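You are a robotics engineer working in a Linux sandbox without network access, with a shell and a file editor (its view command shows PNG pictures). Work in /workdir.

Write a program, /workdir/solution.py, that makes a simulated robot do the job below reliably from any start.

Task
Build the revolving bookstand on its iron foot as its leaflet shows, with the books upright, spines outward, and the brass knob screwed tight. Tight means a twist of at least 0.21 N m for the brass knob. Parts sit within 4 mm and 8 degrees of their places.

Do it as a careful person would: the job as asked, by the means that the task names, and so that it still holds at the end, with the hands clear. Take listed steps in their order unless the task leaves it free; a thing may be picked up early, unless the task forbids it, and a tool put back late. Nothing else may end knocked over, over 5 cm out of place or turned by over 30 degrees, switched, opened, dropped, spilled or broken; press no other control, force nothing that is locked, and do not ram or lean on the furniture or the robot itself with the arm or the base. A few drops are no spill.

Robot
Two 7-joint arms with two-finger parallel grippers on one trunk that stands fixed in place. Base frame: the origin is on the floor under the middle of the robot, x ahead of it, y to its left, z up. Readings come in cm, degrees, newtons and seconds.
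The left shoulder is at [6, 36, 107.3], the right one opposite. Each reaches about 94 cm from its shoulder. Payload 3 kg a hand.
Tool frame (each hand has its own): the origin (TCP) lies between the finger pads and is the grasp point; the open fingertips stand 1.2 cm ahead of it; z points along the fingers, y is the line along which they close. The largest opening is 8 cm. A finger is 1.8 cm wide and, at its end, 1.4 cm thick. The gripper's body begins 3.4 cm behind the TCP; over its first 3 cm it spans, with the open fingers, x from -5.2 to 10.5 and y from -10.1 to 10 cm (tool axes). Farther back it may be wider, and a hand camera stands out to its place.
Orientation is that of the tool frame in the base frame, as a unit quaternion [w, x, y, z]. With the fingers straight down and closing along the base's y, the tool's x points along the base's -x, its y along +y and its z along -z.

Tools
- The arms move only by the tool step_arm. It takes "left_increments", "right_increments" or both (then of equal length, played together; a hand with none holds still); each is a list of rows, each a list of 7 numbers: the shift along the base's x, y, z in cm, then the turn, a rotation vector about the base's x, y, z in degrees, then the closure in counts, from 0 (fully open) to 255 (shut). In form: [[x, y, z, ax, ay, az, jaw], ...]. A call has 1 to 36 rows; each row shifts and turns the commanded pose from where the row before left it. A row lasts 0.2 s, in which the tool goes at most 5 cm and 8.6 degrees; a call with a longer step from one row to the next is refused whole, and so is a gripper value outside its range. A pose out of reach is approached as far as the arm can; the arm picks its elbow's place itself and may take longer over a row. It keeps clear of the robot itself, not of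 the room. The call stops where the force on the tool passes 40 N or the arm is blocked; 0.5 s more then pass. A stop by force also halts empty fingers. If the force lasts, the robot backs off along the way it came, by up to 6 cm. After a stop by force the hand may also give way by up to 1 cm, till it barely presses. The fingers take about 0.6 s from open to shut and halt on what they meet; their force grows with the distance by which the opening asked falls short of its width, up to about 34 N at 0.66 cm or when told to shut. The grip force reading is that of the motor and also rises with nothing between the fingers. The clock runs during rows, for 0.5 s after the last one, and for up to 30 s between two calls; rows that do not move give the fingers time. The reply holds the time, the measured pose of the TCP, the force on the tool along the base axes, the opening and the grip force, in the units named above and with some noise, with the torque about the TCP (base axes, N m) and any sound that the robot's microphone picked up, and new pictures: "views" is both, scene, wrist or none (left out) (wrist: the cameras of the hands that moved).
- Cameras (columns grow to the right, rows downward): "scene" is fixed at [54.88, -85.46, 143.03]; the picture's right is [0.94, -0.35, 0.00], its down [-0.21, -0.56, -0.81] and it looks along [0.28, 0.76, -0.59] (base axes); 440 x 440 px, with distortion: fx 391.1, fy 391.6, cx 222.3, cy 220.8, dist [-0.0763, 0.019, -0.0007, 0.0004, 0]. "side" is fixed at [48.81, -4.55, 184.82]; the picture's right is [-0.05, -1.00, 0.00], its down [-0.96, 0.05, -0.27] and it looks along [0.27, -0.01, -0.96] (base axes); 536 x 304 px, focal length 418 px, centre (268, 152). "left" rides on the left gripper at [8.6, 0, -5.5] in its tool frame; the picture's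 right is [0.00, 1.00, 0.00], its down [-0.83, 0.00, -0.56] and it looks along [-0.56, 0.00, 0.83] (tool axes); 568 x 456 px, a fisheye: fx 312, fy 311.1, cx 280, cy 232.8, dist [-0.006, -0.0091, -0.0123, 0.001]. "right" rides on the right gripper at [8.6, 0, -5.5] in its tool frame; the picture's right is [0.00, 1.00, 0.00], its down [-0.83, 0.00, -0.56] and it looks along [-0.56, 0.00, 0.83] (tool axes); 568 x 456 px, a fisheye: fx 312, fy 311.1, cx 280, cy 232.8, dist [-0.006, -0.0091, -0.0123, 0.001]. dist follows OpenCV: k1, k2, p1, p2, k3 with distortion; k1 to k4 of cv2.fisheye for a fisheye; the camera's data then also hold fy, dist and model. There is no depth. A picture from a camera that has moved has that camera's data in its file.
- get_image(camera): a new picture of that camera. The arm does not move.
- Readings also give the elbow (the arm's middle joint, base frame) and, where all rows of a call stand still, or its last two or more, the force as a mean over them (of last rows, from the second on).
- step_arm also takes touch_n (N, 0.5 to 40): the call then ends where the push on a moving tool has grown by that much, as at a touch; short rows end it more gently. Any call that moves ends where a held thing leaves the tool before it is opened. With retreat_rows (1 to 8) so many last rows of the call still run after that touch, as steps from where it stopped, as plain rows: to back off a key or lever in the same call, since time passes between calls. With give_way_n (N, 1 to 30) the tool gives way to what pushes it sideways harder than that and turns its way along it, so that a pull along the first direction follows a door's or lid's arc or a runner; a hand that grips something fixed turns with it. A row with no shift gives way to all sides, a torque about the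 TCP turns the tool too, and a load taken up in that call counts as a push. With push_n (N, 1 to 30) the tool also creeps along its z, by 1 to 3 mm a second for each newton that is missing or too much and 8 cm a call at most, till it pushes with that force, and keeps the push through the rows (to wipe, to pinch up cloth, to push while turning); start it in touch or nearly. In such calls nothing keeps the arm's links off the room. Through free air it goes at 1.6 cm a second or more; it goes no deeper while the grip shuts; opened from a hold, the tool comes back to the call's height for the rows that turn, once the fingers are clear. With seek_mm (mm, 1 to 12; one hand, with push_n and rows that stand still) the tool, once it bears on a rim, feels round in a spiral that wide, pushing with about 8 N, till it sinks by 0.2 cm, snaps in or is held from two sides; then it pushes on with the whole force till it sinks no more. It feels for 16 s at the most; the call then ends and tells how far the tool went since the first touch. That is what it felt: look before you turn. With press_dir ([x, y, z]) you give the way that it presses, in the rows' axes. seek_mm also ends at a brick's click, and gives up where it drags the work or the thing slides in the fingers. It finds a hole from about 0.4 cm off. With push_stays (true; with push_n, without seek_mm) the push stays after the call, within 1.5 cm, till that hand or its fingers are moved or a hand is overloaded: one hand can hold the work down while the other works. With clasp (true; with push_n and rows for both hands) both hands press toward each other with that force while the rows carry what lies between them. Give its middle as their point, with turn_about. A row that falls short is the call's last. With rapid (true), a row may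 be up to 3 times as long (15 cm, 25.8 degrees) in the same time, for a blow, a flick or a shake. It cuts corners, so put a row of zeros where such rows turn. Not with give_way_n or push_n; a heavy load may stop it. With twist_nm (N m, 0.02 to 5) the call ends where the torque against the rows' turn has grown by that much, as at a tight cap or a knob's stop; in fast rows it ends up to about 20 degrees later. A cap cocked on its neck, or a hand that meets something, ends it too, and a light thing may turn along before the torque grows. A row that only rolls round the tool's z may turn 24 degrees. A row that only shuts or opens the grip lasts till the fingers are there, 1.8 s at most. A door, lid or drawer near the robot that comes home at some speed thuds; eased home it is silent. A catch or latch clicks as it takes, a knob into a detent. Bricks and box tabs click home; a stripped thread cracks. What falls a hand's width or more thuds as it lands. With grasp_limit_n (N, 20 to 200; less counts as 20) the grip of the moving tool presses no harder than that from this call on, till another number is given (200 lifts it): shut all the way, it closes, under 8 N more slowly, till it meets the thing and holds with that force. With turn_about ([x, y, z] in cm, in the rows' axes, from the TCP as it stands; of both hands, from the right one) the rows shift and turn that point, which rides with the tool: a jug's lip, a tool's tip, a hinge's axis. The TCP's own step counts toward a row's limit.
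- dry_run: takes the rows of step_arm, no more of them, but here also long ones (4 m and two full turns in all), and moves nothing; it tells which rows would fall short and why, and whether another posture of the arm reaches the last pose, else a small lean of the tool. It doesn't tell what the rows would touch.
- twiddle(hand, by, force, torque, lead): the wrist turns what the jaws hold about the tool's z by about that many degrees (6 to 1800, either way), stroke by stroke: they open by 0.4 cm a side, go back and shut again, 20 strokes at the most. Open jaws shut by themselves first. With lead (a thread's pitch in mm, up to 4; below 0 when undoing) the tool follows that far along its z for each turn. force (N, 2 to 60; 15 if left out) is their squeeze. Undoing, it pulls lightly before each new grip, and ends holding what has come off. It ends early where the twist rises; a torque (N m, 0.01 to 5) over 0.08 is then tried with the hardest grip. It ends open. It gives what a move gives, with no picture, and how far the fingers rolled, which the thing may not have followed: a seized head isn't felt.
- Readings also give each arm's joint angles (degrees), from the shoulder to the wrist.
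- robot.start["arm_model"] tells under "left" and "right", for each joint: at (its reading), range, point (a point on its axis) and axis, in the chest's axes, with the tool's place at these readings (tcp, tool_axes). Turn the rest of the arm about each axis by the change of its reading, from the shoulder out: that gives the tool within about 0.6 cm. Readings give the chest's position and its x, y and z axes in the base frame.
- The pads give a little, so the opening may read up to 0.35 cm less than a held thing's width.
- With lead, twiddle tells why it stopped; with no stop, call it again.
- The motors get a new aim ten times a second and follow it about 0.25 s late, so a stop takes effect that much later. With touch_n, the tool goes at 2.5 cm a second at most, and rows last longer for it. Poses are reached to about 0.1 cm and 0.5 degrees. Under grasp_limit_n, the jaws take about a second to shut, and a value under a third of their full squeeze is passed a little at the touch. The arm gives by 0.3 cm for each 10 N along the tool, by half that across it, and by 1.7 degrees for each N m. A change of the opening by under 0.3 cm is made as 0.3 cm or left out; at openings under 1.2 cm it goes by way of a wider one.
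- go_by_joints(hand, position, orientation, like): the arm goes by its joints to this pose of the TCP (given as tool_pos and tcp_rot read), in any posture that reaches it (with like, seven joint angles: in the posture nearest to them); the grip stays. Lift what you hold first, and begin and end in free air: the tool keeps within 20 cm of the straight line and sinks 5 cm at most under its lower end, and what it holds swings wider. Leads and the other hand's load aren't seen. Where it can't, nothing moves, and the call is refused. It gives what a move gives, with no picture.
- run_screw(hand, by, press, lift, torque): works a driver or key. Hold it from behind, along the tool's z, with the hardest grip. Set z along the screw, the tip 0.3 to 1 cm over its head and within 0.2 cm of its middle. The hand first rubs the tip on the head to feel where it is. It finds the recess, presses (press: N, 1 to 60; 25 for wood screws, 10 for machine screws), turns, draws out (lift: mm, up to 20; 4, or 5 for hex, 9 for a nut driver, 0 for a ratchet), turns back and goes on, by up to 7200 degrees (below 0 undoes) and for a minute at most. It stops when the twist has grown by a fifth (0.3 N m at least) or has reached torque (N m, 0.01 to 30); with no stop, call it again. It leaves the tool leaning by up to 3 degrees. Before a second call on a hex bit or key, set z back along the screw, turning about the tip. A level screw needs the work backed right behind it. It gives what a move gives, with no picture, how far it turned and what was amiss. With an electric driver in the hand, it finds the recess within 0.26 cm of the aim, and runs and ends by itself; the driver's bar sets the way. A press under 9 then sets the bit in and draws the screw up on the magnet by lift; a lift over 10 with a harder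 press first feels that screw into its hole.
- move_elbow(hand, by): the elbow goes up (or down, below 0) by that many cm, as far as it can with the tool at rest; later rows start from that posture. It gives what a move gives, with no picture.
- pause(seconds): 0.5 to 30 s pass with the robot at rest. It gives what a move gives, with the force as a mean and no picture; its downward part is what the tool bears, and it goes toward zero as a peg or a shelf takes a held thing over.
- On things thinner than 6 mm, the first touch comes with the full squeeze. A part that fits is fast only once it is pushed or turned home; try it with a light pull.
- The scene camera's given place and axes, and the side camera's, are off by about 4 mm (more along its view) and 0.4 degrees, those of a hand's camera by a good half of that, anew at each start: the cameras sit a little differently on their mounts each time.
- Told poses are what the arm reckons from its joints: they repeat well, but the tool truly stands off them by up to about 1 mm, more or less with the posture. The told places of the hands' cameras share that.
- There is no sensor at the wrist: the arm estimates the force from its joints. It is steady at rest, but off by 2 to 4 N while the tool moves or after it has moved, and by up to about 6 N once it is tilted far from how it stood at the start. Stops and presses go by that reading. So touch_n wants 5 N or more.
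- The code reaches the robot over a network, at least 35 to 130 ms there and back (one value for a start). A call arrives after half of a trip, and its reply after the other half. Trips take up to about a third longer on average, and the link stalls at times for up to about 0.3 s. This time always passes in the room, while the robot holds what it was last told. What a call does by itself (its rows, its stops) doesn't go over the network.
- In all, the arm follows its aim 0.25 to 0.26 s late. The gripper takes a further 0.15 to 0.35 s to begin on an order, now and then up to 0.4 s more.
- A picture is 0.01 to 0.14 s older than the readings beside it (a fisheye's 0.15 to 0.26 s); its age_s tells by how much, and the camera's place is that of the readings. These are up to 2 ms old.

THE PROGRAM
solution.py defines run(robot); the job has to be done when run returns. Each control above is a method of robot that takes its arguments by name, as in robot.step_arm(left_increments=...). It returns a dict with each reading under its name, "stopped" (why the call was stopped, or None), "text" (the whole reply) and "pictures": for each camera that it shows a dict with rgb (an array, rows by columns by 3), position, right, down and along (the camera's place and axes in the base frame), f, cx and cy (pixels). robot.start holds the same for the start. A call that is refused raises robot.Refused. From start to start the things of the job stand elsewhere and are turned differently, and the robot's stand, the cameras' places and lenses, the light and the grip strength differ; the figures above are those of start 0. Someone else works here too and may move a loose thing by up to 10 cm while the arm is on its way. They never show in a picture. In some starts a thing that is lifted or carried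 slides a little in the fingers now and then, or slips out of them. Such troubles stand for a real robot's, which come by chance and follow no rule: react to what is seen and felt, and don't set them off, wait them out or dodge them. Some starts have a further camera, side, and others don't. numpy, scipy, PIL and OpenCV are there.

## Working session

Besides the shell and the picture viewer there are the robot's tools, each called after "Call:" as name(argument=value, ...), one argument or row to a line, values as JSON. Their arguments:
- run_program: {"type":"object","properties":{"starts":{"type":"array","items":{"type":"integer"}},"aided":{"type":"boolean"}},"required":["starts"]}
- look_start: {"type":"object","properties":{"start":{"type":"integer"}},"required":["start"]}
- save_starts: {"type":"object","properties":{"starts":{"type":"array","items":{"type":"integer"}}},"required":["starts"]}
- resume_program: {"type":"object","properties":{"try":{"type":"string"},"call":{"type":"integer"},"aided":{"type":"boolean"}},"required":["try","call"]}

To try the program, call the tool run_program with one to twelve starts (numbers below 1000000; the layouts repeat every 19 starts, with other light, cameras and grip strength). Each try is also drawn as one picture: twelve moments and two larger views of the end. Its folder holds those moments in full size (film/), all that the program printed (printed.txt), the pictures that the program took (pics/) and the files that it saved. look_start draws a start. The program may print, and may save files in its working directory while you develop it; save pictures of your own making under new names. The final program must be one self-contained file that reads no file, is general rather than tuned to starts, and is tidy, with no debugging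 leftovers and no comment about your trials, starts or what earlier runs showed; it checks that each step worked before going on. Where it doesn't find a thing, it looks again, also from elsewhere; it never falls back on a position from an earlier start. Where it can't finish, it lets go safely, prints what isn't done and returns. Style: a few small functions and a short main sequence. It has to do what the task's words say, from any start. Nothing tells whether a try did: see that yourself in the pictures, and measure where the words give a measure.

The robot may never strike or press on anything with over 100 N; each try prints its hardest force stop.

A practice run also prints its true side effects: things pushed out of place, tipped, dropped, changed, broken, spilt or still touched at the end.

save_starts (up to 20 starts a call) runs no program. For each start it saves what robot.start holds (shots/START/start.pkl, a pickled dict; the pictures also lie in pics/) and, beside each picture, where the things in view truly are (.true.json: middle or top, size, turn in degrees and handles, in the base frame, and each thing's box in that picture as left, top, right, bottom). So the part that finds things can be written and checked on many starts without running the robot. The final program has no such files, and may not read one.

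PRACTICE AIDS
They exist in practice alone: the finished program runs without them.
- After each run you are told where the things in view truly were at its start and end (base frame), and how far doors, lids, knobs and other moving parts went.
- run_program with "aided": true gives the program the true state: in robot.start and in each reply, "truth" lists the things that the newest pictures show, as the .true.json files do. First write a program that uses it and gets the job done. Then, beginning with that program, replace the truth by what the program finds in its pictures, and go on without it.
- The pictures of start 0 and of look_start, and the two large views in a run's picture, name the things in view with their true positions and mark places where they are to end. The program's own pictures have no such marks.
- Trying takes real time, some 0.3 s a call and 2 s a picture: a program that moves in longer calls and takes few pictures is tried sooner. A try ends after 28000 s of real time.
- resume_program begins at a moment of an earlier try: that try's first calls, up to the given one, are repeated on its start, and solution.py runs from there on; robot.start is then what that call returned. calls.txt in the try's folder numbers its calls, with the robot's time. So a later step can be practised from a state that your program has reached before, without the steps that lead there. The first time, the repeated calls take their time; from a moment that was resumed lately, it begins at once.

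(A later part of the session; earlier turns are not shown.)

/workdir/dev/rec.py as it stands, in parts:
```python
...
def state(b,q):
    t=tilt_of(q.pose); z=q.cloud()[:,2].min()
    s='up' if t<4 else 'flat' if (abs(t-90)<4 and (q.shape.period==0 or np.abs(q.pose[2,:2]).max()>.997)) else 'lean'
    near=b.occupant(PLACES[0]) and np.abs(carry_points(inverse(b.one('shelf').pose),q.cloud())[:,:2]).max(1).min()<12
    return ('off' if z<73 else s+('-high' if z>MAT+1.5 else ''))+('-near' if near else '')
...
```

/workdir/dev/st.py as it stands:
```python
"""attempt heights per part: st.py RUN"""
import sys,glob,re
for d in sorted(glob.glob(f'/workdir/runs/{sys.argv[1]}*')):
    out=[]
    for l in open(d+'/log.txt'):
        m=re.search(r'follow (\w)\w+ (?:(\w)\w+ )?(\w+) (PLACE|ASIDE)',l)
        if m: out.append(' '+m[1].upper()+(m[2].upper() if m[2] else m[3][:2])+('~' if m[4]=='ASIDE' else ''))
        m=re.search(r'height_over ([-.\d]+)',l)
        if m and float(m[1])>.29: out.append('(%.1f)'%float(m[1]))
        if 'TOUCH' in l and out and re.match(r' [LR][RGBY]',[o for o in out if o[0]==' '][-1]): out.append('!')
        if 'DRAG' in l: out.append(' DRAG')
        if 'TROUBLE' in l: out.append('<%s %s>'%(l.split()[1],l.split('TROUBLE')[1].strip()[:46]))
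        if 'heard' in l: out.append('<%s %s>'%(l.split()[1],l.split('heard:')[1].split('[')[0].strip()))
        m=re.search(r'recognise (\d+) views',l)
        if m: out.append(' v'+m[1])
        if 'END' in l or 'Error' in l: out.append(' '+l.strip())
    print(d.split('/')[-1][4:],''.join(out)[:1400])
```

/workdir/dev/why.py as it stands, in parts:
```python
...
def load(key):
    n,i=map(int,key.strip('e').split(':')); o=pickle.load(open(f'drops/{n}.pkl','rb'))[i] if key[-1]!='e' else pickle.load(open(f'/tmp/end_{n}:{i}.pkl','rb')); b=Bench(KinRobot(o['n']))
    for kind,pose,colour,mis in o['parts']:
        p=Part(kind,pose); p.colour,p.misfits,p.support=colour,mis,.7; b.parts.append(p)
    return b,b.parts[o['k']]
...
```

Call:
run_program(
  starts=[99,100,101,103,106],
  aided=true,
)

```text
start 99: the program ran to its end; ended at 2940 s after 1304 calls; force stops 0; side effects: case knob on the floor; picture: runs/058_start99/film.png
truly, at the start (base frame, cm): iron foot middle [78.0, -12.6, 77.4], turned -91.0 degrees; turning shelf middle [82.0, 8.8, 81.6], turned -89.0 degrees; divider panel middle [74.8, 23.4, 79.8], turned -91.0 degrees; divider panel middle [79.1, 23.3, 79.8], turned -91.0 degrees; divider panel middle [83.4, 23.2, 79.8], turned -91.0 degrees; divider panel middle [87.7, 23.2, 79.8], turned -91.0 degrees; corner post middle [73.3, -48.1, 80.1], turned -91.0 degrees; corner post middle [77.6, -48.1, 80.1], turned -91.0 degrees; corner post middle [81.9, -48.2, 80.1], turned -91.0 degrees; corner post middle [86.2, -48.3, 80.1], turned -91.0 degrees; red miniature book middle [61.8, 6.4, 78.7], turned 118.0 degrees; red miniature book middle [61.8, -46.8, 78.7], turned -95.0 degrees; blue miniature book middle [64.6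, -27.9, 78.7], turned 88.0 degrees; blue miniature book middle [65.5, -10.8, 78.7], turned -25.0 degrees; yellow miniature book middle [72.3, -2.0, 78.7], turned -99.0 degrees; yellow miniature book middle [68.8, -44.4, 78.7], turned -18.0 degrees
truly, at the end (base frame, cm): iron foot middle [68.6, -3.0, 77.4], turned -18.0 degrees; turning shelf middle [68.6, -3.0, 83.6], turned -125.0 degrees; divider panel middle [72.9, -4.6, 82.0], turned 145.0 degrees; divider panel middle [64.3, -1.3, 82.0], turned 145.0 degrees; divider panel middle [66.9, -7.2, 82.0], turned -125.0 degrees; divider panel middle [70.2, 1.3, 82.0], turned 55.0 degrees; corner post middle [70.2, -12.2, 82.1], turned -20.0 degrees; corner post middle [59.4, -4.6, 82.1], turned 25.0 degrees; corner post middle [67.0, 6.2, 82.1], turned 160.0 degrees; corner post middle [77.7, -1.4, 82.1], turned -172.0 degrees; red miniature book middle [65.6, 0.3, 82.1], turned -125.0 degrees; red miniature book middle [67.4, 3.0, 82.1], turned -125.0 degrees; blue miniature book middle [62.6, -4.2, 82.1], turned -35.0 degrees; blue miniature book middle [65.3, -6.0, 82.1], turned -33.0 degrees; yellow miniature book middle [69.8, -8.8, 82.1], turned 55.0 degrees; yellow miniature book middle [71.7, -6.4, 82.1], turned 56.0 degrees
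the divider slipped out of the fingers
the right hand didn't get through (stopped in row 2 (right hand): the force on the tool changed by as much as was asked; the commanded pose now lies on the row's line, as far along as the tool got)
can't find a loose knob
can't find a loose knob
no way to take the knob to its place
can't find a loose knob
no way to take the knob to its place
no way to take the knob to its place
no way to take the knob to its place

start 100: the program ran to its end; ended at 2099 s after 979 calls; force stops 0; side effects: none; picture: runs/058_start100/film.png
truly, at the start (base frame, cm): iron foot middle [81.6, -3.9, 77.4], turned -172.0 degrees; turning shelf middle [81.5, 13.8, 81.6], turned -88.0 degrees; divider panel middle [74.0, 28.4, 79.8], turned -90.0 degrees; divider panel middle [78.3, 28.4, 79.8], turned -90.0 degrees; divider panel middle [82.6, 28.3, 79.8], turned -90.0 degrees; divider panel middle [86.9, 28.3, 79.8], turned -90.0 degrees; corner post middle [73.7, -43.1, 80.1], turned -90.0 degrees; corner post middle [78.0, -43.1, 80.1], turned -90.0 degrees; corner post middle [82.3, -43.2, 80.1], turned -90.0 degrees; corner post middle [86.6, -43.2, 80.1], turned -90.0 degrees; red miniature book middle [64.0, 8.2, 78.7], turned 99.0 degrees; red miniature book middle [63.7, -33.6, 78.7], turned -90.0 degrees; blue miniature book middle [63.8, -21.6, 78.7], turned -90.0 degrees; blue miniature book middle [60.3, 0.9, 78.7], turned 89.0 degrees; yellow miniature book middle [65.7, -6.3, 78.7], turned -69.0 degrees; yellow miniature book middle [60.3, -39.4, 78.7], turned -116.0 degrees
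truly, at the end (base frame, cm): iron foot middle [68.5, -2.1, 77.4], turned 36.0 degrees; turning shelf middle [68.5, -2.2, 83.6], turned -127.0 degrees; divider panel middle [66.7, -6.4, 82.0], turned -127.0 degrees; divider panel middle [72.7, -4.0, 82.0], turned -37.0 degrees; divider panel middle [64.3, -0.4, 82.0], turned 143.0 degrees; divider panel middle [70.3, 2.0, 82.0], turned 53.0 degrees; corner post middle [69.8, -11.4, 82.1], turned 38.0 degrees; corner post middle [59.2, -3.5, 82.1], turned -7.0 degrees; corner post middle [67.2, 7.1, 82.1], turned -113.0 degrees; corner post middle [77.7, -0.9, 82.1], turned -142.0 degrees; red miniature book middle [67.7, 3.9, 82.1], turned -127.0 degrees; red miniature book middle [65.6, 1.3, 82.1], turned -127.0 degrees; blue miniature book middle [65.1, -5.2, 82.1], turned -35.0 degrees; blue miniature book middle [62.6, -3.2, 82.1], turned -37.0 degrees; yellow miniature book middle [69.5, -8.2, 82.1], turned 53.0 degrees; yellow miniature book middle [71.5, -5.6, 82.1], turned 53.0 degrees
the blue book slipped out of the fingers
the green book slipped out of the fingers
the divider slipped out of the fingers
the divider slipped out of the fingers
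Done.

start 101: the program ran to its end; ended at 1443 s after 678 calls; force stops 0; side effects: none; picture: runs/058_start101/film.png
truly, at the start (base frame, cm): iron foot middle [76.3, 0.6, 77.4], turned 55.0 degrees; turning shelf middle [82.5, 19.5, 81.6], turned -88.0 degrees; divider panel middle [75.1, 34.1, 79.8], turned -90.0 degrees; divider panel middle [79.4, 34.0, 79.8], turned -90.0 degrees; divider panel middle [83.7, 34.0, 79.8], turned -90.0 degrees; divider panel middle [88.0, 34.0, 79.8], turned -90.0 degrees; corner post middle [74.6, -37.4, 80.1], turned -90.0 degrees; corner post middle [78.9, -37.5, 80.1], turned -90.0 degrees; corner post middle [83.2, -37.5, 80.1], turned -90.0 degrees; corner post middle [87.5, -37.5, 80.1], turned -90.0 degrees; red miniature book middle [60.2, 3.1, 78.7], turned 37.0 degrees; red miniature book middle [64.7, -27.9, 78.7], turned -90.0 degrees; blue miniature book middle [60.7, -15.0, 78.7], turned -16.0 degrees; blue miniature book middle [67.4, 31.2, 78.7], turned 133.0 degrees; yellow miniature book middle [60.4, 17.2, 78.7], turned -56.0 degrees; yellow miniature book middle [64.5, -36.8, 78.7], turned -157.0 degrees
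truly, at the end (base frame, cm): iron foot middle [68.5, 1.0, 77.4], turned -134.0 degrees; turning shelf middle [68.5, 1.0, 83.6], turned 137.0 degrees; divider panel middle [64.5, 3.2, 82.0], turned 138.0 degrees; divider panel middle [72.5, -1.2, 82.0], turned -42.0 degrees; divider panel middle [66.3, -3.0, 82.0], turned -133.0 degrees; divider panel middle [70.7, 5.0, 82.0], turned 48.0 degrees; corner post middle [68.9, -8.4, 82.1], turned -162.0 degrees; corner post middle [59.2, 0.5, 82.1], turned 104.0 degrees; corner post middle [68.1, 10.3, 82.1], turned 91.0 degrees; corner post middle [77.8, 1.4, 82.1], turned -8.0 degrees; red miniature book middle [62.2, 0.6, 82.1], turned -43.0 degrees; red miniature book middle [64.8, -1.6, 82.1], turned -43.0 degrees; blue miniature book middle [68.9, -5.2, 82.1], turned 47.0 degrees; blue miniature book middle [71.1, -2.8, 82.1], turned 48.0 degrees; yellow miniature book middle [72.3, 3.6, 82.1], turned 138.0 degrees; yellow miniature book middle [74.6, 1.4, 82.1], turned 137.0 degrees
Done.

start 103: the program ran to its end; ended at 1374 s after 653 calls; force stops 0; side effects: none; picture: runs/058_start103/film.png
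truly, at the start (base frame, cm): iron foot middle [82.9, -2.7, 77.4], turned 99.0 degrees; turning shelf middle [80.4, 15.3, 81.6], turned -87.0 degrees; divider panel middle [72.7, 29.7, 79.8], turned -89.0 degrees; divider panel middle [77.0, 29.8, 79.8], turned -89.0 degrees; divider panel middle [81.3, 29.9, 79.8], turned -89.0 degrees; divider panel middle [85.6, 29.9, 79.8], turned -89.0 degrees; corner post middle [73.9, -41.8, 80.1], turned -89.0 degrees; corner post middle [78.2, -41.7, 80.1], turned -89.0 degrees; corner post middle [82.5, -41.6, 80.1], turned -89.0 degrees; corner post middle [86.8, -41.6, 80.1], turned -89.0 degrees; red miniature book middle [68.1, 13.9, 78.7], turned -145.0 degrees; red miniature book middle [70.7, -33.2, 78.7], turned -117.0 degrees; blue miniature book middle [64.4, -23.0, 78.7], turned -14.0 degrees; blue miniature book middle [65.7, 29.1, 78.7], turned -69.0 degrees; yellow miniature book middle [60.0, -0.6, 78.7], turned 60.0 degrees; yellow miniature book middle [65.6, -40.9, 78.7], turned 52.0 degrees
truly, at the end (base frame, cm): iron foot middle [69.2, -2.0, 77.4], turned -82.0 degrees; turning shelf middle [69.2, -2.1, 83.6], turned 54.0 degrees; divider panel middle [70.9, 2.2, 82.0], turned 54.0 degrees; divider panel middle [73.4, -3.8, 82.0], turned 144.0 degrees; divider panel middle [65.0, -0.3, 82.0], turned 144.0 degrees; divider panel middle [67.5, -6.3, 82.0], turned -126.0 degrees; corner post middle [70.7, -11.2, 82.1], turned -92.0 degrees; corner post middle [60.0, -3.5, 82.1], turned 155.0 degrees; corner post middle [67.7, 7.2, 82.1], turned -49.0 degrees; corner post middle [78.4, -0.6, 82.1], turned -80.0 degrees; red miniature book middle [68.0, 4.3, 82.1], turned -114.0 degrees; red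 miniature book middle [65.8, 1.6, 82.1], turned -123.0 degrees; blue miniature book middle [65.8, -5.1, 82.1], turned -35.0 degrees; blue miniature book middle [63.3, -3.3, 82.1], turned -34.0 degrees; yellow miniature book middle [72.2, -5.5, 82.1], turned 54.0 degrees; yellow miniature book middle [70.3, -8.2, 82.1], turned 54.0 degrees
Done.

start 106: the program ran to its end; ended at 1634 s after 789 calls; force stops 0; side effects: none; picture: runs/058_start106/film.png
truly, at the start (base frame, cm): iron foot middle [84.0, -2.8, 77.4], turned -119.0 degrees; turning shelf middle [81.4, 19.3, 81.6], turned -89.0 degrees; divider panel middle [74.0, 33.9, 79.8], turned -91.0 degrees; divider panel middle [78.3, 33.9, 79.8], turned -91.0 degrees; divider panel middle [82.6, 33.8, 79.8], turned -91.0 degrees; divider panel middle [86.9, 33.8, 79.8], turned -91.0 degrees; corner post middle [73.3, -37.6, 80.1], turned -91.0 degrees; corner post middle [77.6, -37.6, 80.1], turned -91.0 degrees; corner post middle [81.9, -37.7, 80.1], turned -91.0 degrees; corner post middle [86.2, -37.7, 80.1], turned -91.0 degrees; red miniature book middle [59.4, 14.7, 78.7], turned -59.0 degrees; red miniature book middle [63.4, -28.0, 78.7], turned -91.0 degrees; blue miniature book middle [63.5, -16.0, 78.7], turned -91.0 degrees; blue miniature book middle [62.4, 25.7, 78.7], turned 5.0 degrees; yellow miniature book middle [70.8, -2.7, 78.7], turned 178.0 degrees; yellow miniature book middle [66.1, -36.0, 78.7], turned -4.0 degrees
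truly, at the end (base frame, cm): iron foot middle [69.0, -2.1, 77.4], turned -32.0 degrees; turning shelf middle [69.0, -2.0, 83.6], turned -123.0 degrees; divider panel middle [64.7, -0.5, 82.0], turned 147.0 degrees; divider panel middle [73.3, -3.5, 82.0], turned -33.0 degrees; divider panel middle [67.5, -6.3, 82.0], turned -123.0 degrees; divider panel middle [70.5, 2.3, 82.0], turned 57.0 degrees; corner post middle [70.9, -11.1, 82.1], turned 116.0 degrees; corner post middle [59.9, -3.9, 82.1], turned -139.0 degrees; corner post middle [67.1, 7.1, 82.1], turned 177.0 degrees; corner post middle [78.1, -0.1, 82.1], turned -4.0 degrees; red miniature book middle [72.2, 1.1, 82.1], turned 147.0 degrees; red miniature book middle [75.0, -0.7, 82.1], turned 147.0 degrees; blue miniature book middle [67.6, 3.9, 82.1], turned -123.0 degrees; blue miniature book middle [65.8, 1.2, 82.1], turned -123.0 degrees; yellow miniature book middle [63.0, -3.4, 82.1], turned -33.0 degrees; yellow miniature book middle [65.8, -5.1, 82.1], turned -33.0 degrees
the post doesn't seem to sit in its place
the post doesn't seem to sit in its place
the post doesn't seem to sit in its place
Done.
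```

```bash
cd /workdir && cp -rl runs/058_* keep/ 2>/dev/null; cd dev; python3 st.py 058 | cut -c1-220 | head -50; cat lc.sh; cat tq.py; cat pv.py
```

```text
start100  v12 RY~ RB~ LR~ Rfo~ Lsh RB~<c136 the blue book slipped out of the fingers> v12 LG~<c177 thud><c177 the green book slipped out of the fingers> v12 v16 v20 RR~ RG~ RG~ LG~ Ldi Ldi<c330 the divider slipped out of
start101  v12 RR~ Lfo~ Lsh RY~ LG~ LB~ Ldi Ldi Ldi Ldi Rpo Rpo Rpo Rpo RB RB RR RR LG LG LY LY v12 Rto Rkn(1.2)(1.2)(1.2)(1.2)(1.2)(0.8) v12 1443 c678 END cpu 109 pics 197
start103  v12 RY~ Rfo~ Lsh RR~ RG~ LB~ Ldi Ldi Ldi Ldi Rpo Rpo Rpo Rpo RB RB LR LR LG LG RY RY v12 Rto Rkn~ Rkn(0.8) v12 1374 c653 END cpu 109 pics 192
start106  v12 RY~ RG~ Lkn~ Rfo~ Lsh LB~ LR~ Ldi Ldi Ldi Ldi Rpo(1.2)(1.1)<c279 the post doesn't seem to sit in its place> v12 Rpo Rpo<c353 the post doesn't seem to sit in its place> v12 Rpo(0.7)<c414 the post doesn't see
start99  v12 LR~ RY~ RB~ Rfo~ Lsh RR~ RG~ Ldi Ldi Ldi<c212 the divider slipped out of the fingers> v12 Ldi Ldi Rpo Rpo Rpo Rpo RB RB LR LR LG LG RY RY~ RY v12 Rto Rkn<c684 the right hand didn't get through (stopped in ><
#!/bin/sh
# lc.sh rundir-prefix from to [width] [exclude]
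awk -v a=$2 -v b=$3 '{c=substr($2,2)+0} c>=a&&c<=b' $(ls -d /workdir/runs/$1* | head -1)/log.txt | grep -v "steer\|${5:-steer}" | sed 's/  */ /g; s/([a-z]* hand)://; s/^ *[0-9]* //' | cut -c1-${4:-180} | head -${N:-45}
"""tq.py run from to kind : truth by call"""
import pickle,glob,sys,numpy as np
d=glob.glob(f'/workdir/keep/{sys.argv[1]}*')[0]; S=pickle.load(open(d+'/state.pkl','rb'))
a,b=int(sys.argv[2]),int(sys.argv[3]); J={k:p for k,s,j,p in S['joints']}; last=None
for c,T in S['truths']:
    if a<=c<=b:
        p=J.get(c) or J.get(c-1)
        row=[]
        for kind in sys.argv[4:]:
            q=[x for x in T if kind in x['name']]
            if q:
                x=min(q,key=lambda x:np.linalg.norm(np.subtract(x['centre'][:2],(p or [68,0])[:2]))); row.append((x['centre'],x.get('size'),x.get('yaw')))
        if row!=last: print(c,p,*row)
        last=row
"""pv.py run call... : crops of the program's pictures by log call number"""
import pickle,cv2,numpy as np,glob,sys
d=glob.glob(f'/workdir/keep/{sys.argv[1]}*')[0]; S=pickle.load(open(d+'/state.pkl','rb'))
files=[f for f in sorted(glob.glob(d+'/pics/*.png'),key=lambda f:int(f.split('/')[-1].split('_')[0])) if '/000_' not in f]
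calls=[p['call'] for p in S['pics']]; ims=[]
for c in map(int,sys.argv[2:]):
    i=int(np.argmin(np.abs(np.array(calls)-c))); im=cv2.imread(files[i])[60:400,110:450].copy(); cv2.putText(im,str(calls[i]),(5,20),0,.6,(0,0,255),2); ims.append(im)
    print([(k,p) for k,s,J,p in S['joints'] if c<k<c+3])
ims+=[0*ims[0]]*(-len(ims)%3)
cv2.imwrite('/workdir/v/a.png',np.vstack([np.hstack(ims[i:i+3]) for i in range(0,len(ims),3)]))
```

```bash
cd /workdir/dev; python3 st.py 058 | cut -c1-900; sh lc.sh 058_start99 660 800 260
```

```text
start100  v12 RY~ RB~ LR~ Rfo~ Lsh RB~<c136 the blue book slipped out of the fingers> v12 LG~<c177 thud><c177 the green book slipped out of the fingers> v12 v16 v20 RR~ RG~ RG~ LG~ Ldi Ldi<c330 the divider slipped out of the fingers> v12 v20 Ldi Ldi<c413 the divider slipped out of the fingers> v12 v16 Ldi Ldi~ Ldi Rpo Rpo Rpo Rpo RB RB LR LR LG~ LG LG~ LG RY~ RY RY v12 Rto Rkn(0.8) v12 2099 c979 END cpu 271 pics 302
start101  v12 RR~ Lfo~ Lsh RY~ LG~ LB~ Ldi Ldi Ldi Ldi Rpo Rpo Rpo Rpo RB RB RR RR LG LG LY LY v12 Rto Rkn(1.2)(1.2)(1.2)(1.2)(1.2)(0.8) v12 1443 c678 END cpu 109 pics 197
start103  v12 RY~ Rfo~ Lsh RR~ RG~ LB~ Ldi Ldi Ldi Ldi Rpo Rpo Rpo Rpo RB RB LR LR LG LG RY RY v12 Rto Rkn~ Rkn(0.8) v12 1374 c653 END cpu 109 pics 192
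start106  v12 RY~ RG~ Lkn~ Rfo~ Lsh LB~ LR~ Ldi Ldi Ldi Ldi Rpo(1.2)(1.1)<c279 the post doesn't seem to sit in its place> v12 Rpo Rpo<c353 the post doesn't seem to sit in its place> v12 Rpo(0.7)<c414 the post doesn't seem to sit in its place> v12 LB LB LR LR RG RG RY RY~ RY v12 Rto Lkn(0.8) v12 1634 c789 END cpu 162 pics 239
start99  v12 LR~ RY~ RB~ Rfo~ Lsh RR~ RG~ Ldi Ldi Ldi<c212 the divider slipped out of the fingers> v12 Ldi Ldi Rpo Rpo Rpo Rpo RB RB LR LR LG LG RY RY~ RY v12 Rto Rkn<c684 the right hand didn't get through (stopped in ><c692 thud, thud> v12 v24 v36 v48<c801 can't find a loose knob> v12 v24 v36 v48<c908 can't find a loose knob> v12 v23 v35 v47<c1013 no way to take the knob to its place> v12 v24 v36 v48<c1119 can't find a loose knob> v12 v24 v36 v40<c1213 no way to take the knob to its place> v12 v16<c1258 no way to take the knob to its place> v12 v17<c1304 no way to take the knob to its place> 2940 c1304 END cpu 1032 pics 462
c660 insert 
c661 -> look_at_load s0.75/89 dhold [ 0.04 -0. 0. 0.01 -0.03 0.09]
c661 -> sight shelf [68.65 -2.98 76.86 y144.8 t0.1] s0.66/72 T[ 0.07 0.02 -0.06] | rel [0.11 0.08 4.18 y-90.2 t0.2]
c663 -> look_at_load s0.79/90 dhold [ 0.06 -0.01 0. 0.04 -0.09 0.13]
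c663 -> sight shelf [68.56 -2.95 76.86 y144.5 t0.1] s0.66/72 T[-0.03 0.05 -0.06] | rel [-0.16 -0.03 3.76 y-90.0 t0.2]
c670 -> height_over 0.04
c673 -> confirm top [68.54 -2.96 86.86 y54.7 t0.1] s0.76/94 
c673 follow right knob PLACE cost -14.6 [56.98 -37.66 74.90 y120.0 t0.0] -> [68.55 -2.96 89.03 y-170.3 t0.1]
c673 pick w3.0 s3.0 g[0. 0. 1.35]
c677 -> confirm knob [57.00 -37.68 74.90 y120.0 t0.0] s0.60/26 
c680 -> pick True o2.93 [57.01 -37.78 76.24 y120.2 t0.1]
c680 screw_on 
c682 -> look_at_load s0.64/19 dhold [ 0.01 -0. 0. -0.14 0.67 -0. ]
c684 * r 2 row 2  TOUCH [68.61, -2.9, 93.61] F [1.4, -1.2, -0.1] o 1.67
c684 !! screw_on the right hand didn't get through (stopped in row 2  the force on the tool changed by as much as was asked; the commanded pose now lies on the row's line, as far along as the tool got)
c684 TROUBLE the right hand didn't get through (stopped in row 2  the force on the tool changed by as much as was asked; the commanded pose now lies on the row's line, as far along as the tool got)
c684 let_go 
c687 -> look_at_load s0.64/16 dhold [ 0.19 0.02 2.04 0.52 0.11 -0.01]
c692 * r 4 heard: thud, thud [57.04, -37.55, 82.38] F [1.5, -1.0, 1.5] o 2.97
c695 * go_by_joints {'hand': 'right', 'position': [47.94, -47.97, 105.01], 'orientation': [-0.0019999790003307444, 0.003999958000661489, 0.9999895001653721, 0.0009999895001653722], 'like': [-16, -18, 0, 140, 0, 58, -16]} None []
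c721 recognise 12 views
c721 -> recognise False placed 18; weak/tilted: 
c735 * go_by_joints {'hand': 'left', 'position': [47.94, 47.89, 105.07], 'orientation': [0.0009999970000135001, 0.0019999940000270003, 0.9999970000135, -0.0009999970000135001], 'like': [-16, -18, 0, 140, 0, 58, -16]} None []
c748 recognise 24 views
c748 -> recognise False placed 18; weak/tilted: 
c775 * go_by_joints {'hand': 'right', 'position': [47.99, -47.99, 105.01], 'orientation': [0.0, -0.0009999990000015002, 0.9999990000015, 0.0009999990000015002], 'like': [-16, -18, 0, 140, 0, 58, -16]} None []
c775 recognise 36 views
c775 -> recognise False placed 18; weak/tilted: 
```

```bash
cd /workdir/dev; python3 - <<'EOF'
import pickle
S=pickle.load(open('/workdir/keep/058_start99/state.pkl','rb'))
for k,s,J,p in S['joints']:
    if 676<=k<=695: print(k,s,p,J)
EOF
sed -n 680,696p ../keep/058_start99/calls.txt | cut -c1-200; python3 pv.py 058_start99 677 680 682 687
```

```text
676 right [56.98, -37.73, 79.71] [-50.1, 34.1, 43.6, 131.1, -47.1, 31.8, -89.6]
678 right [57.01, -37.78, 76.26] [-45.9, 38.5, 38.2, 129.0, -51.9, 29.3, -86.3]
679 right [57.01, -37.78, 76.24] [-45.8, 38.5, 38.1, 129.0, -51.9, 29.3, -86.3]
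681 right [57.01, -37.73, 78.29] [-48.1, 35.7, 41.1, 130.3, -48.9, 30.7, -88.4]
683 right [68.59, -2.92, 93.65] [-15.0, 56.1, 61.9, 83.1, -49.9, 71.6, -167.3]
684 right [68.61, -2.9, 93.61] [-14.9, 56.0, 61.7, 83.0, -49.8, 71.5, -167.3]
685 right [68.61, -2.88, 94.12] [-14.9, 55.6, 62.0, 82.9, -49.5, 71.9, -167.5]
686 right [68.59, -2.87, 96.23] [-15.1, 54.2, 62.9, 82.1, -48.2, 73.7, -168.0]
688 right [56.96, -37.62, 80.36] [-49.8, 32.8, 43.9, 131.3, -45.2, 32.8, -90.4]
689 right [57.05, -37.61, 78.27] [-48.2, 36.1, 41.6, 129.9, -49.4, 31.8, -87.7]
690 right [57.05, -37.62, 78.27] [-48.2, 36.1, 41.6, 129.9, -49.4, 31.8, -87.7]
691 right [57.02, -37.65, 78.93] [-48.9, 35.2, 42.5, 130.3, -48.4, 32.2, -88.4]
692 right [57.04, -37.55, 82.38] [-53.0, 30.7, 47.8, 131.9, -42.8, 34.6, -92.0]
693 right [56.99, -37.63, 100.07] [-98.3, 8.8, 97.6, 130.7, -11.6, 51.7, -113.2]
694 right [47.94, -47.97, 105.01] [-141.0, 28.6, 128.7, 139.8, -25.1, 61.7, 4.3]
680 1255.8 s get_image
681 1257.3 s step_arm
682 1257.4 s get_image
683 1264.7 s step_arm
684 1265.8 s step_arm
685 1267.5 s step_arm
686 1268.9 s step_arm
687 1268.9 s get_image
688 1276.7 s step_arm
689 1278.7 s step_arm
690 1280.0 s step_arm
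691 1282.2 s step_arm
692 1283.5 s step_arm
693 1285.5 s step_arm
694 1290.1 s step_arm
695 1294.8 s go_by_joints
696 1297.4 s step_arm
[(678, [57.01, -37.78, 76.26]), (679, [57.01, -37.78, 76.24])]
[(681, [57.01, -37.73, 78.29])]
[(683, [68.59, -2.92, 93.65]), (684, [68.61, -2.9, 93.61])]
[(688, [56.96, -37.62, 80.36]), (689, [57.05, -37.61, 78.27])]
```

View /workdir/v/a.png

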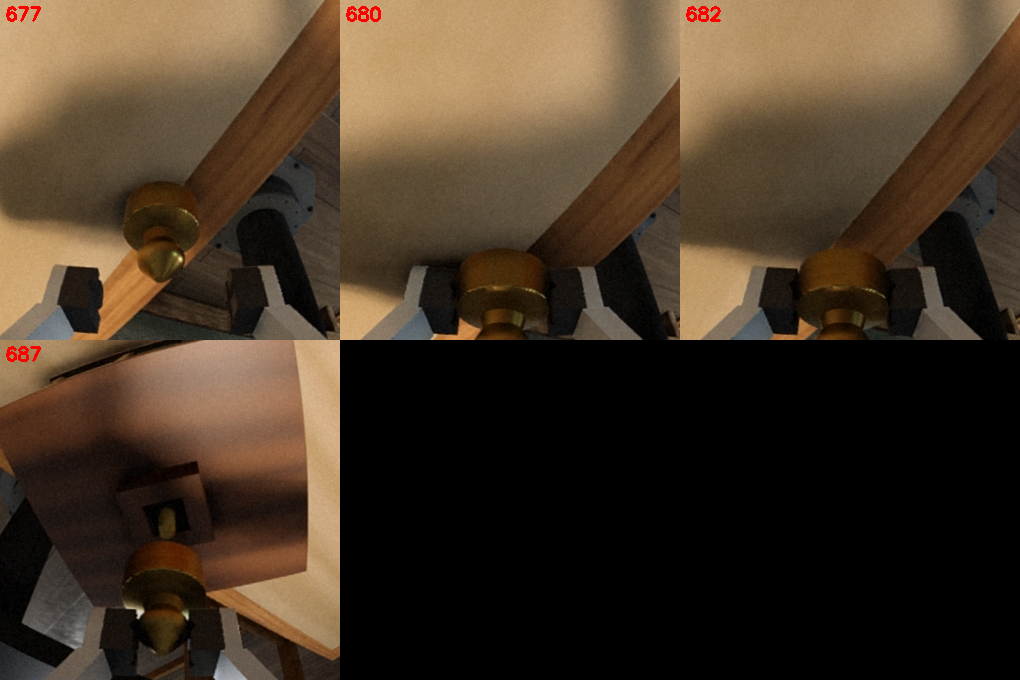

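```bash
cd /workdir/dev; grep -n "follow.*red book PLACE" ../runs/058_start103/log.txt | cut -c1-150; N=60 sh lc.sh 058_start103 395 470 200 look_at_load; python3 tq.py 058_start103 395 660 "red min" | cut -c1-160 | head -50; grep -n "LEANING\|RESTING\|^LOOSE\|^SEATED" ../src/c_vision.py; sed -n '/def is_at/,/def overlaps/p' ../src/b_shapes.py
```

```text
185: 673 c371 follow left red book PLACE cost -5.7 [76.21 10.46 74.90 y30.3 t0.0] -> [64.34 2.33 78.31 y146.5 t0.0]
197: 730 c397 follow left red book PLACE cost -3.6 [68.08 13.95 74.90 y124.7 t0.0] -> [66.13 5.09 78.30 y147.3 t0.0]
c397 -> check red book [66.08 1.31 78.30 y147.3 t0.0] s0.84/58 T[0.08 0.21 0. ]
c397 follow left red book PLACE cost -3.6 [68.08 13.95 74.90 y124.7 t0.0] -> [66.13 5.09 78.30 y147.3 t0.0]
c397 pick w3.0 s3.0 g[2.45 0. 7. ]
c401 -> confirm red book [68.15 13.96 74.90 y124.7 t0.0] s0.85/52 T[0.05 0.06 0. ]
c404 -> pick True o2.99 [66.79 15.90 81.85 y-55.0 t0.2]
c408 slide_in 
c409 -> sight shelf [69.27 -1.96 76.90 y147.3 t0.0] s0.78/174 T[ 0.07 0.04 -0.02] | rel [6.96 -0.01 0.67 y0.0 t0.2]
c415 -> confirm red book [66.11 5.10 78.30 y147.6 t0.0] s0.85/58 T[0.12 0.11 0. ]
c415 push_home 
c422 -> check red book [67.80 4.01 78.30 y147.2 t0.0] s0.82/58 T[-0. 0.12 0. ]
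c422 follow left green book PLACE cost -8.2 [68.23 22.63 74.90 y-170.6 t0.0] -> [73.60 2.90 78.30 y57.2 t0.0]
c422 pick w3.0 s3.0 g[2.45 0. 7. ]
c426 -> confirm green book [68.16 22.65 74.90 y-170.6 t0.0] s0.86/58 
c429 -> pick True o2.99 [65.77 22.18 81.86 y9.6 t0.3]
c432 slide_in 
c433 -> sight shelf [69.24 -1.96 76.90 y147.2 t0.0] s0.78/174 T[ 0.04 0.04 -0.02] | rel [7.03 -0.00 0.66 y0.3 t0.4]
c440 -> confirm green book [73.58 2.96 78.30 y57.5 t0.0] s0.84/58 
c440 push_home 
c447 -> check green book [72.52 1.13 78.30 y57.3 t0.0] s0.74/58 
c447 follow left green book PLACE cost -8.9 [61.84 18.06 74.90 y-179.7 t0.0] -> [76.30 1.08 78.30 y57.3 t0.0]
c447 pick w3.0 s3.0 g[2.45 0. 7. ]
c451 -> confirm green book [61.85 18.21 74.90 y-180.0 t0.0] s0.89/58 
c454 -> pick True o2.99 [59.43 18.21 81.84 y-0.3 t0.0]
c457 slide_in 
c458 -> sight shelf [69.26 -2.04 76.90 y147.4 t0.0] s0.78/174 T[ 0.06 -0.04 -0.02] | rel [6.93 -0.11 0.75 y0.4 t0.5]
c467 -> confirm green book [76.49 1.44 78.30 y56.8 t0.0] s0.83/58 
c467 push_home 
395 [62.37, 3.69, 83.74] ([66.0, 1.1, 82.1], [3.0, 5.5, 7.6], -122.0)
399 [66.74, 15.94, 85.77] ([68.1, 13.9, 78.7], [3.0, 5.5, 7.6], -145.0)
403 [66.79, 15.9, 81.85] ([68.1, 14.0, 78.7], [3.0, 5.5, 7.6], -145.0)
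405 [66.78, 15.92, 83.92] ([68.1, 14.0, 80.8], [3.0, 5.5, 7.6], -145.0)
407 [59.91, 8.97, 88.88] ([61.8, 7.7, 85.7], [3.0, 5.5, 7.6], -123.0)
408 [59.93, 9.02, 85.92] ([61.8, 7.7, 82.8], [3.0, 5.5, 7.6], -123.0)
410 [59.51, 8.36, 85.92] ([61.6, 7.6, 82.8], [3.0, 5.5, 7.6], -110.0)
411 [64.14, 6.35, 85.95] ([66.0, 5.0, 82.8], [3.0, 5.5, 7.6], -122.0)
412 [64.1, 6.3, 85.37] ([66.0, 5.0, 82.2], [3.0, 5.5, 7.6], -122.0)
413 [64.1, 6.3, 85.38] ([66.0, 5.0, 82.1], [3.0, 5.5, 7.6], -122.0)
419 [64.51, 6.18, 83.75] ([67.7, 4.0, 82.1], [3.0, 5.5, 7.6], -123.0)
420 [64.09, 6.36, 83.83] ([67.8, 3.9, 82.1], [3.0, 5.5, 7.6], -123.0)
471 [77.29, 2.67, 83.79] ([67.6, 4.3, 82.1], [3.0, 5.5, 7.6], -112.0)
475 [48.0, -47.86, 105.08] ([65.6, 1.5, 82.1], [3.0, 5.5, 7.6], -120.0)
476 [48.03, 48.02, 105.06] ([67.6, 4.3, 82.1], [3.0, 5.5, 7.6], -112.0)
477 [79.78, -18.53, 85.78] ([65.6, 1.5, 82.1], [3.0, 5.5, 7.6], -120.0)
529 [62.18, 24.0, 100.01] ([67.6, 4.3, 82.1], [3.0, 5.5, 7.6], -111.0)
542 [64.11, -37.02, 99.93] ([65.6, 1.5, 82.1], [3.0, 5.5, 7.6], -120.0)
614 [69.12, -1.98, 91.17] ([65.7, 1.5, 82.1], [3.0, 5.5, 7.6], -120.0)
616 [47.97, 48.09, 104.98] ([67.7, 4.3, 82.1], [3.0, 5.5, 7.6], -112.0)
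620 [64.39, 10.14, 87.6] ([67.8, 4.2, 82.1], [3.0, 5.5, 7.6], -112.0)
621 None ([65.7, 1.5, 82.1], [3.0, 5.5, 7.6], -120.0)
622 None ([65.9, 1.6, 82.1], [3.0, 5.5, 7.6], -123.0)
624 [69.21, -2.11, 94.12] ([65.8, 1.6, 82.1], [3.0, 5.5, 7.6], -123.0)
625 [65.95, 17.02, 94.68] ([68.0, 4.3, 82.1], [3.0, 5.5, 7.6], -114.0)
627 [48.05, -47.92, 105.02] ([65.8, 1.6, 82.1], [3.0, 5.5, 7.6], -123.0)
628 [62.1, 23.92, 100.04] ([68.0, 4.3, 82.1], [3.0, 5.5, 7.6], -114.0)
641 [64.1, -36.9, 99.97] ([65.8, 1.6, 82.1], [3.0, 5.5, 7.6], -123.0)
120:RESTING = (1, 1, 0.003, 0.02, 0.02, 10)
121:LOOSE = (1, 1, 1, 10, 10, 10)
122:SEATED = (0.3, 0.3, 0.003, 0.02, 0.02, 0.3)
123:LEANING = (0.01, 0.01, 0.003, 0.2, 0.2, 0.1)
143:def fit(parts, views, scene=(), play=RESTING, frame=None, reaches=(5, 4, 3, 2, 2), calibrate=False):
181:def refit(part, guesses, views, scene, play=RESTING, frame=None, bias=0.03):
    def is_at(self, pose, distance, angle):
        """Whether the part has this pose, or one that looks the same."""
        if length(self.middle() - pose[:3, 3] - pose[:3, 2] * self.shape.height / 2) > distance:
            return False
        turns = inverse(pose) @ self.pose @ symmetries(self.kind)
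        return ((tilt_of(turns) < angle) & (np.abs(yaw_of(turns)) < (angle if self.shape.period else 180))).any()


@functools.cache
def symmetries(kind):
    """The changes of a part's pose that make no difference."""
    shape = SHAPES[kind]
    if kind in ("book", "divider"):
        return shape.flips[:1 if kind == "book" else 4]
    return spins(shape.period or 15)
```

```bash
cd /workdir/dev; awk '{c=substr($2,2)+0} c>=454&&c<=476' ../runs/058_start103/log.txt | sed 's/  */ /g' | cut -c1-200; python3 - <<'EOF'
import pickle
S=pickle.load(open('/workdir/keep/058_start103/state.pkl','rb'))
J={k:p for k,s,j,p in S['joints']}
last={}
for c,T in S['truths']:
    if 420<=c<=476:
        out=[]
        for x in T:
            if abs(x['centre'][0]-69.2)<14 and abs(x['centre'][1]+2)<14 and x['centre'][2]>80:
                key=(x['name'],round(x['centre'][0]/2.5),round(x['centre'][1]/2.5))
                v=(x['centre'],x['yaw'],x['size'] if 'div' in x['name'] else '')
                if last.get(key)!=v: out.append((x['name'][:6],*v))
                last[key]=v
        if out or c>456: print(c,J.get(c),*out)
EOF
python3 pv.py 058_start103 422 447 458 467 474 476
```

```text
 829 c454 -> pick True o2.99 [59.43 18.21 81.84 y-0.3 t0.0]
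 831 c456 -> look_at_load s0.76/52 dhold [ 0.01 0.08 1.69 -0.73 -0.33 0.35]
 838 c457 slide_in 
 838 c458 -> look_at_load s0.81/53 dhold [ 0.12 0.08 1.71 -0.98 0.34 0.38]
 838 c458 -> sight shelf [69.26 -2.04 76.90 y147.4 t0.0] s0.78/174 T[ 0.06 -0.04 -0.02] | rel [6.93 -0.11 0.75 y0.4 t0.5]
 842 c462 -> steer err [ 0.01 -0.04 0.01 -0.14 -0.17 0.55]
 853 c467 -> confirm green book [76.49 1.44 78.30 y56.8 t0.0] s0.83/58 
 853 c467 push_home 
 866 c474 -> check green book [75.21 -0.64 78.30 y56.7 t0.0] s0.79/58 
 866 c474 follow right yellow book PLACE cost -4.5 [79.76 -16.14 74.90 y-90.3 t0.0] -> [74.05 -6.43 78.30 y-33.3 t0.0]
 866 c474 pick w3.0 s3.0 g[2.45 0. 7. ]
420 [64.09, 6.36, 83.83] ('turnin', [69.2, -2.0, 83.6], 57.0, '') ('divide', [70.6, 2.3, 82.0], 58.0, [5.6, 0.8, 9.5]) ('divide', [73.5, -3.5, 82.0], 148.0, [5.6, 0.8, 9.5]) ('divide', [64.9, -0.6, 82.0], 148.0, [5.6, 0.8, 9.5]) ('divide', [67.7, -6.4, 82.0], -123.0, [5.6, 0.8, 9.5]) ('corner', [71.2, -11.2, 82.1], -121.0, '') ('corner', [60.1, -4.1, 82.1], 163.0, '') ('corner', [67.2, 7.1, 82.1], -47.0, '') ('corner', [78.3, 0.0, 82.1], -77.0, '') ('red mi', [67.8, 3.9, 82.1], -123.0, '') ('red mi', [66.0, 1.1, 82.1], -122.0, '') ('blue m', [66.0, -5.2, 82.1], -32.0, '') ('blue m', [63.2, -3.6, 82.1], -32.0, '')
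457 [80.22, 7.18, 87.7]
458 None
459 [79.52, 7.77, 87.67]
460 [79.62, 7.76, 87.62]
461 [79.62, 7.75, 87.62]
462 [79.62, 7.75, 87.62]
463 [77.58, 3.18, 87.62]
464 [77.6, 3.2, 87.06]
465 [77.6, 3.19, 87.07]
466 [77.58, 3.18, 90.55]
467 None
468 [77.58, 3.17, 90.55]
469 [79.11, 5.44, 86.82]
470 [79.06, 5.47, 83.86]
471 [77.29, 2.67, 83.79] ('turnin', [69.1, -2.0, 83.6], 57.0, '') ('divide', [70.6, 2.3, 82.0], 57.0, [5.6, 0.8, 9.5]) ('divide', [73.5, -3.5, 82.0], 147.0, [5.6, 0.8, 9.5]) ('divide', [64.8, -0.5, 82.0], 147.0, [5.6, 0.8, 9.5]) ('divide', [67.6, -6.3, 82.0], -123.0, [5.6, 0.8, 9.5]) ('corner', [71.0, -11.1, 82.1], -90.0, '') ('corner', [60.0, -3.9, 82.1], 157.0, '') ('corner', [67.2, 7.1, 82.1], -48.0, '') ('corner', [78.3, -0.1, 82.1], -80.0, '') ('red mi', [67.6, 4.3, 82.1], -112.0, '') ('red mi', [65.6, 1.5, 82.1], -120.0, '') ('blue m', [65.9, -5.2, 82.1], -32.0, '') ('blue m', [63.3, -3.5, 82.1], -31.0, '')
472 [77.61, 3.23, 83.76]
473 [79.15, 5.42, 87.8]
474 None
475 [48.0, -47.86, 105.08]
476 [48.03, 48.02, 105.06]
[(423, [62.08, 7.68, 87.75]), (424, [65.84, 22.17, 85.91])]
[(448, [76.23, 6.99, 87.74]), (449, [59.39, 18.07, 85.92])]
[(459, [79.52, 7.77, 87.67]), (460, [79.62, 7.76, 87.62])]
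[(468, [77.58, 3.17, 90.55]), (469, [79.11, 5.44, 86.82])]
[(475, [48.0, -47.86, 105.08]), (476, [48.03, 48.02, 105.06])]
[(477, [79.78, -18.53, 85.78]), (478, [79.79, -18.53, 85.41])]
```

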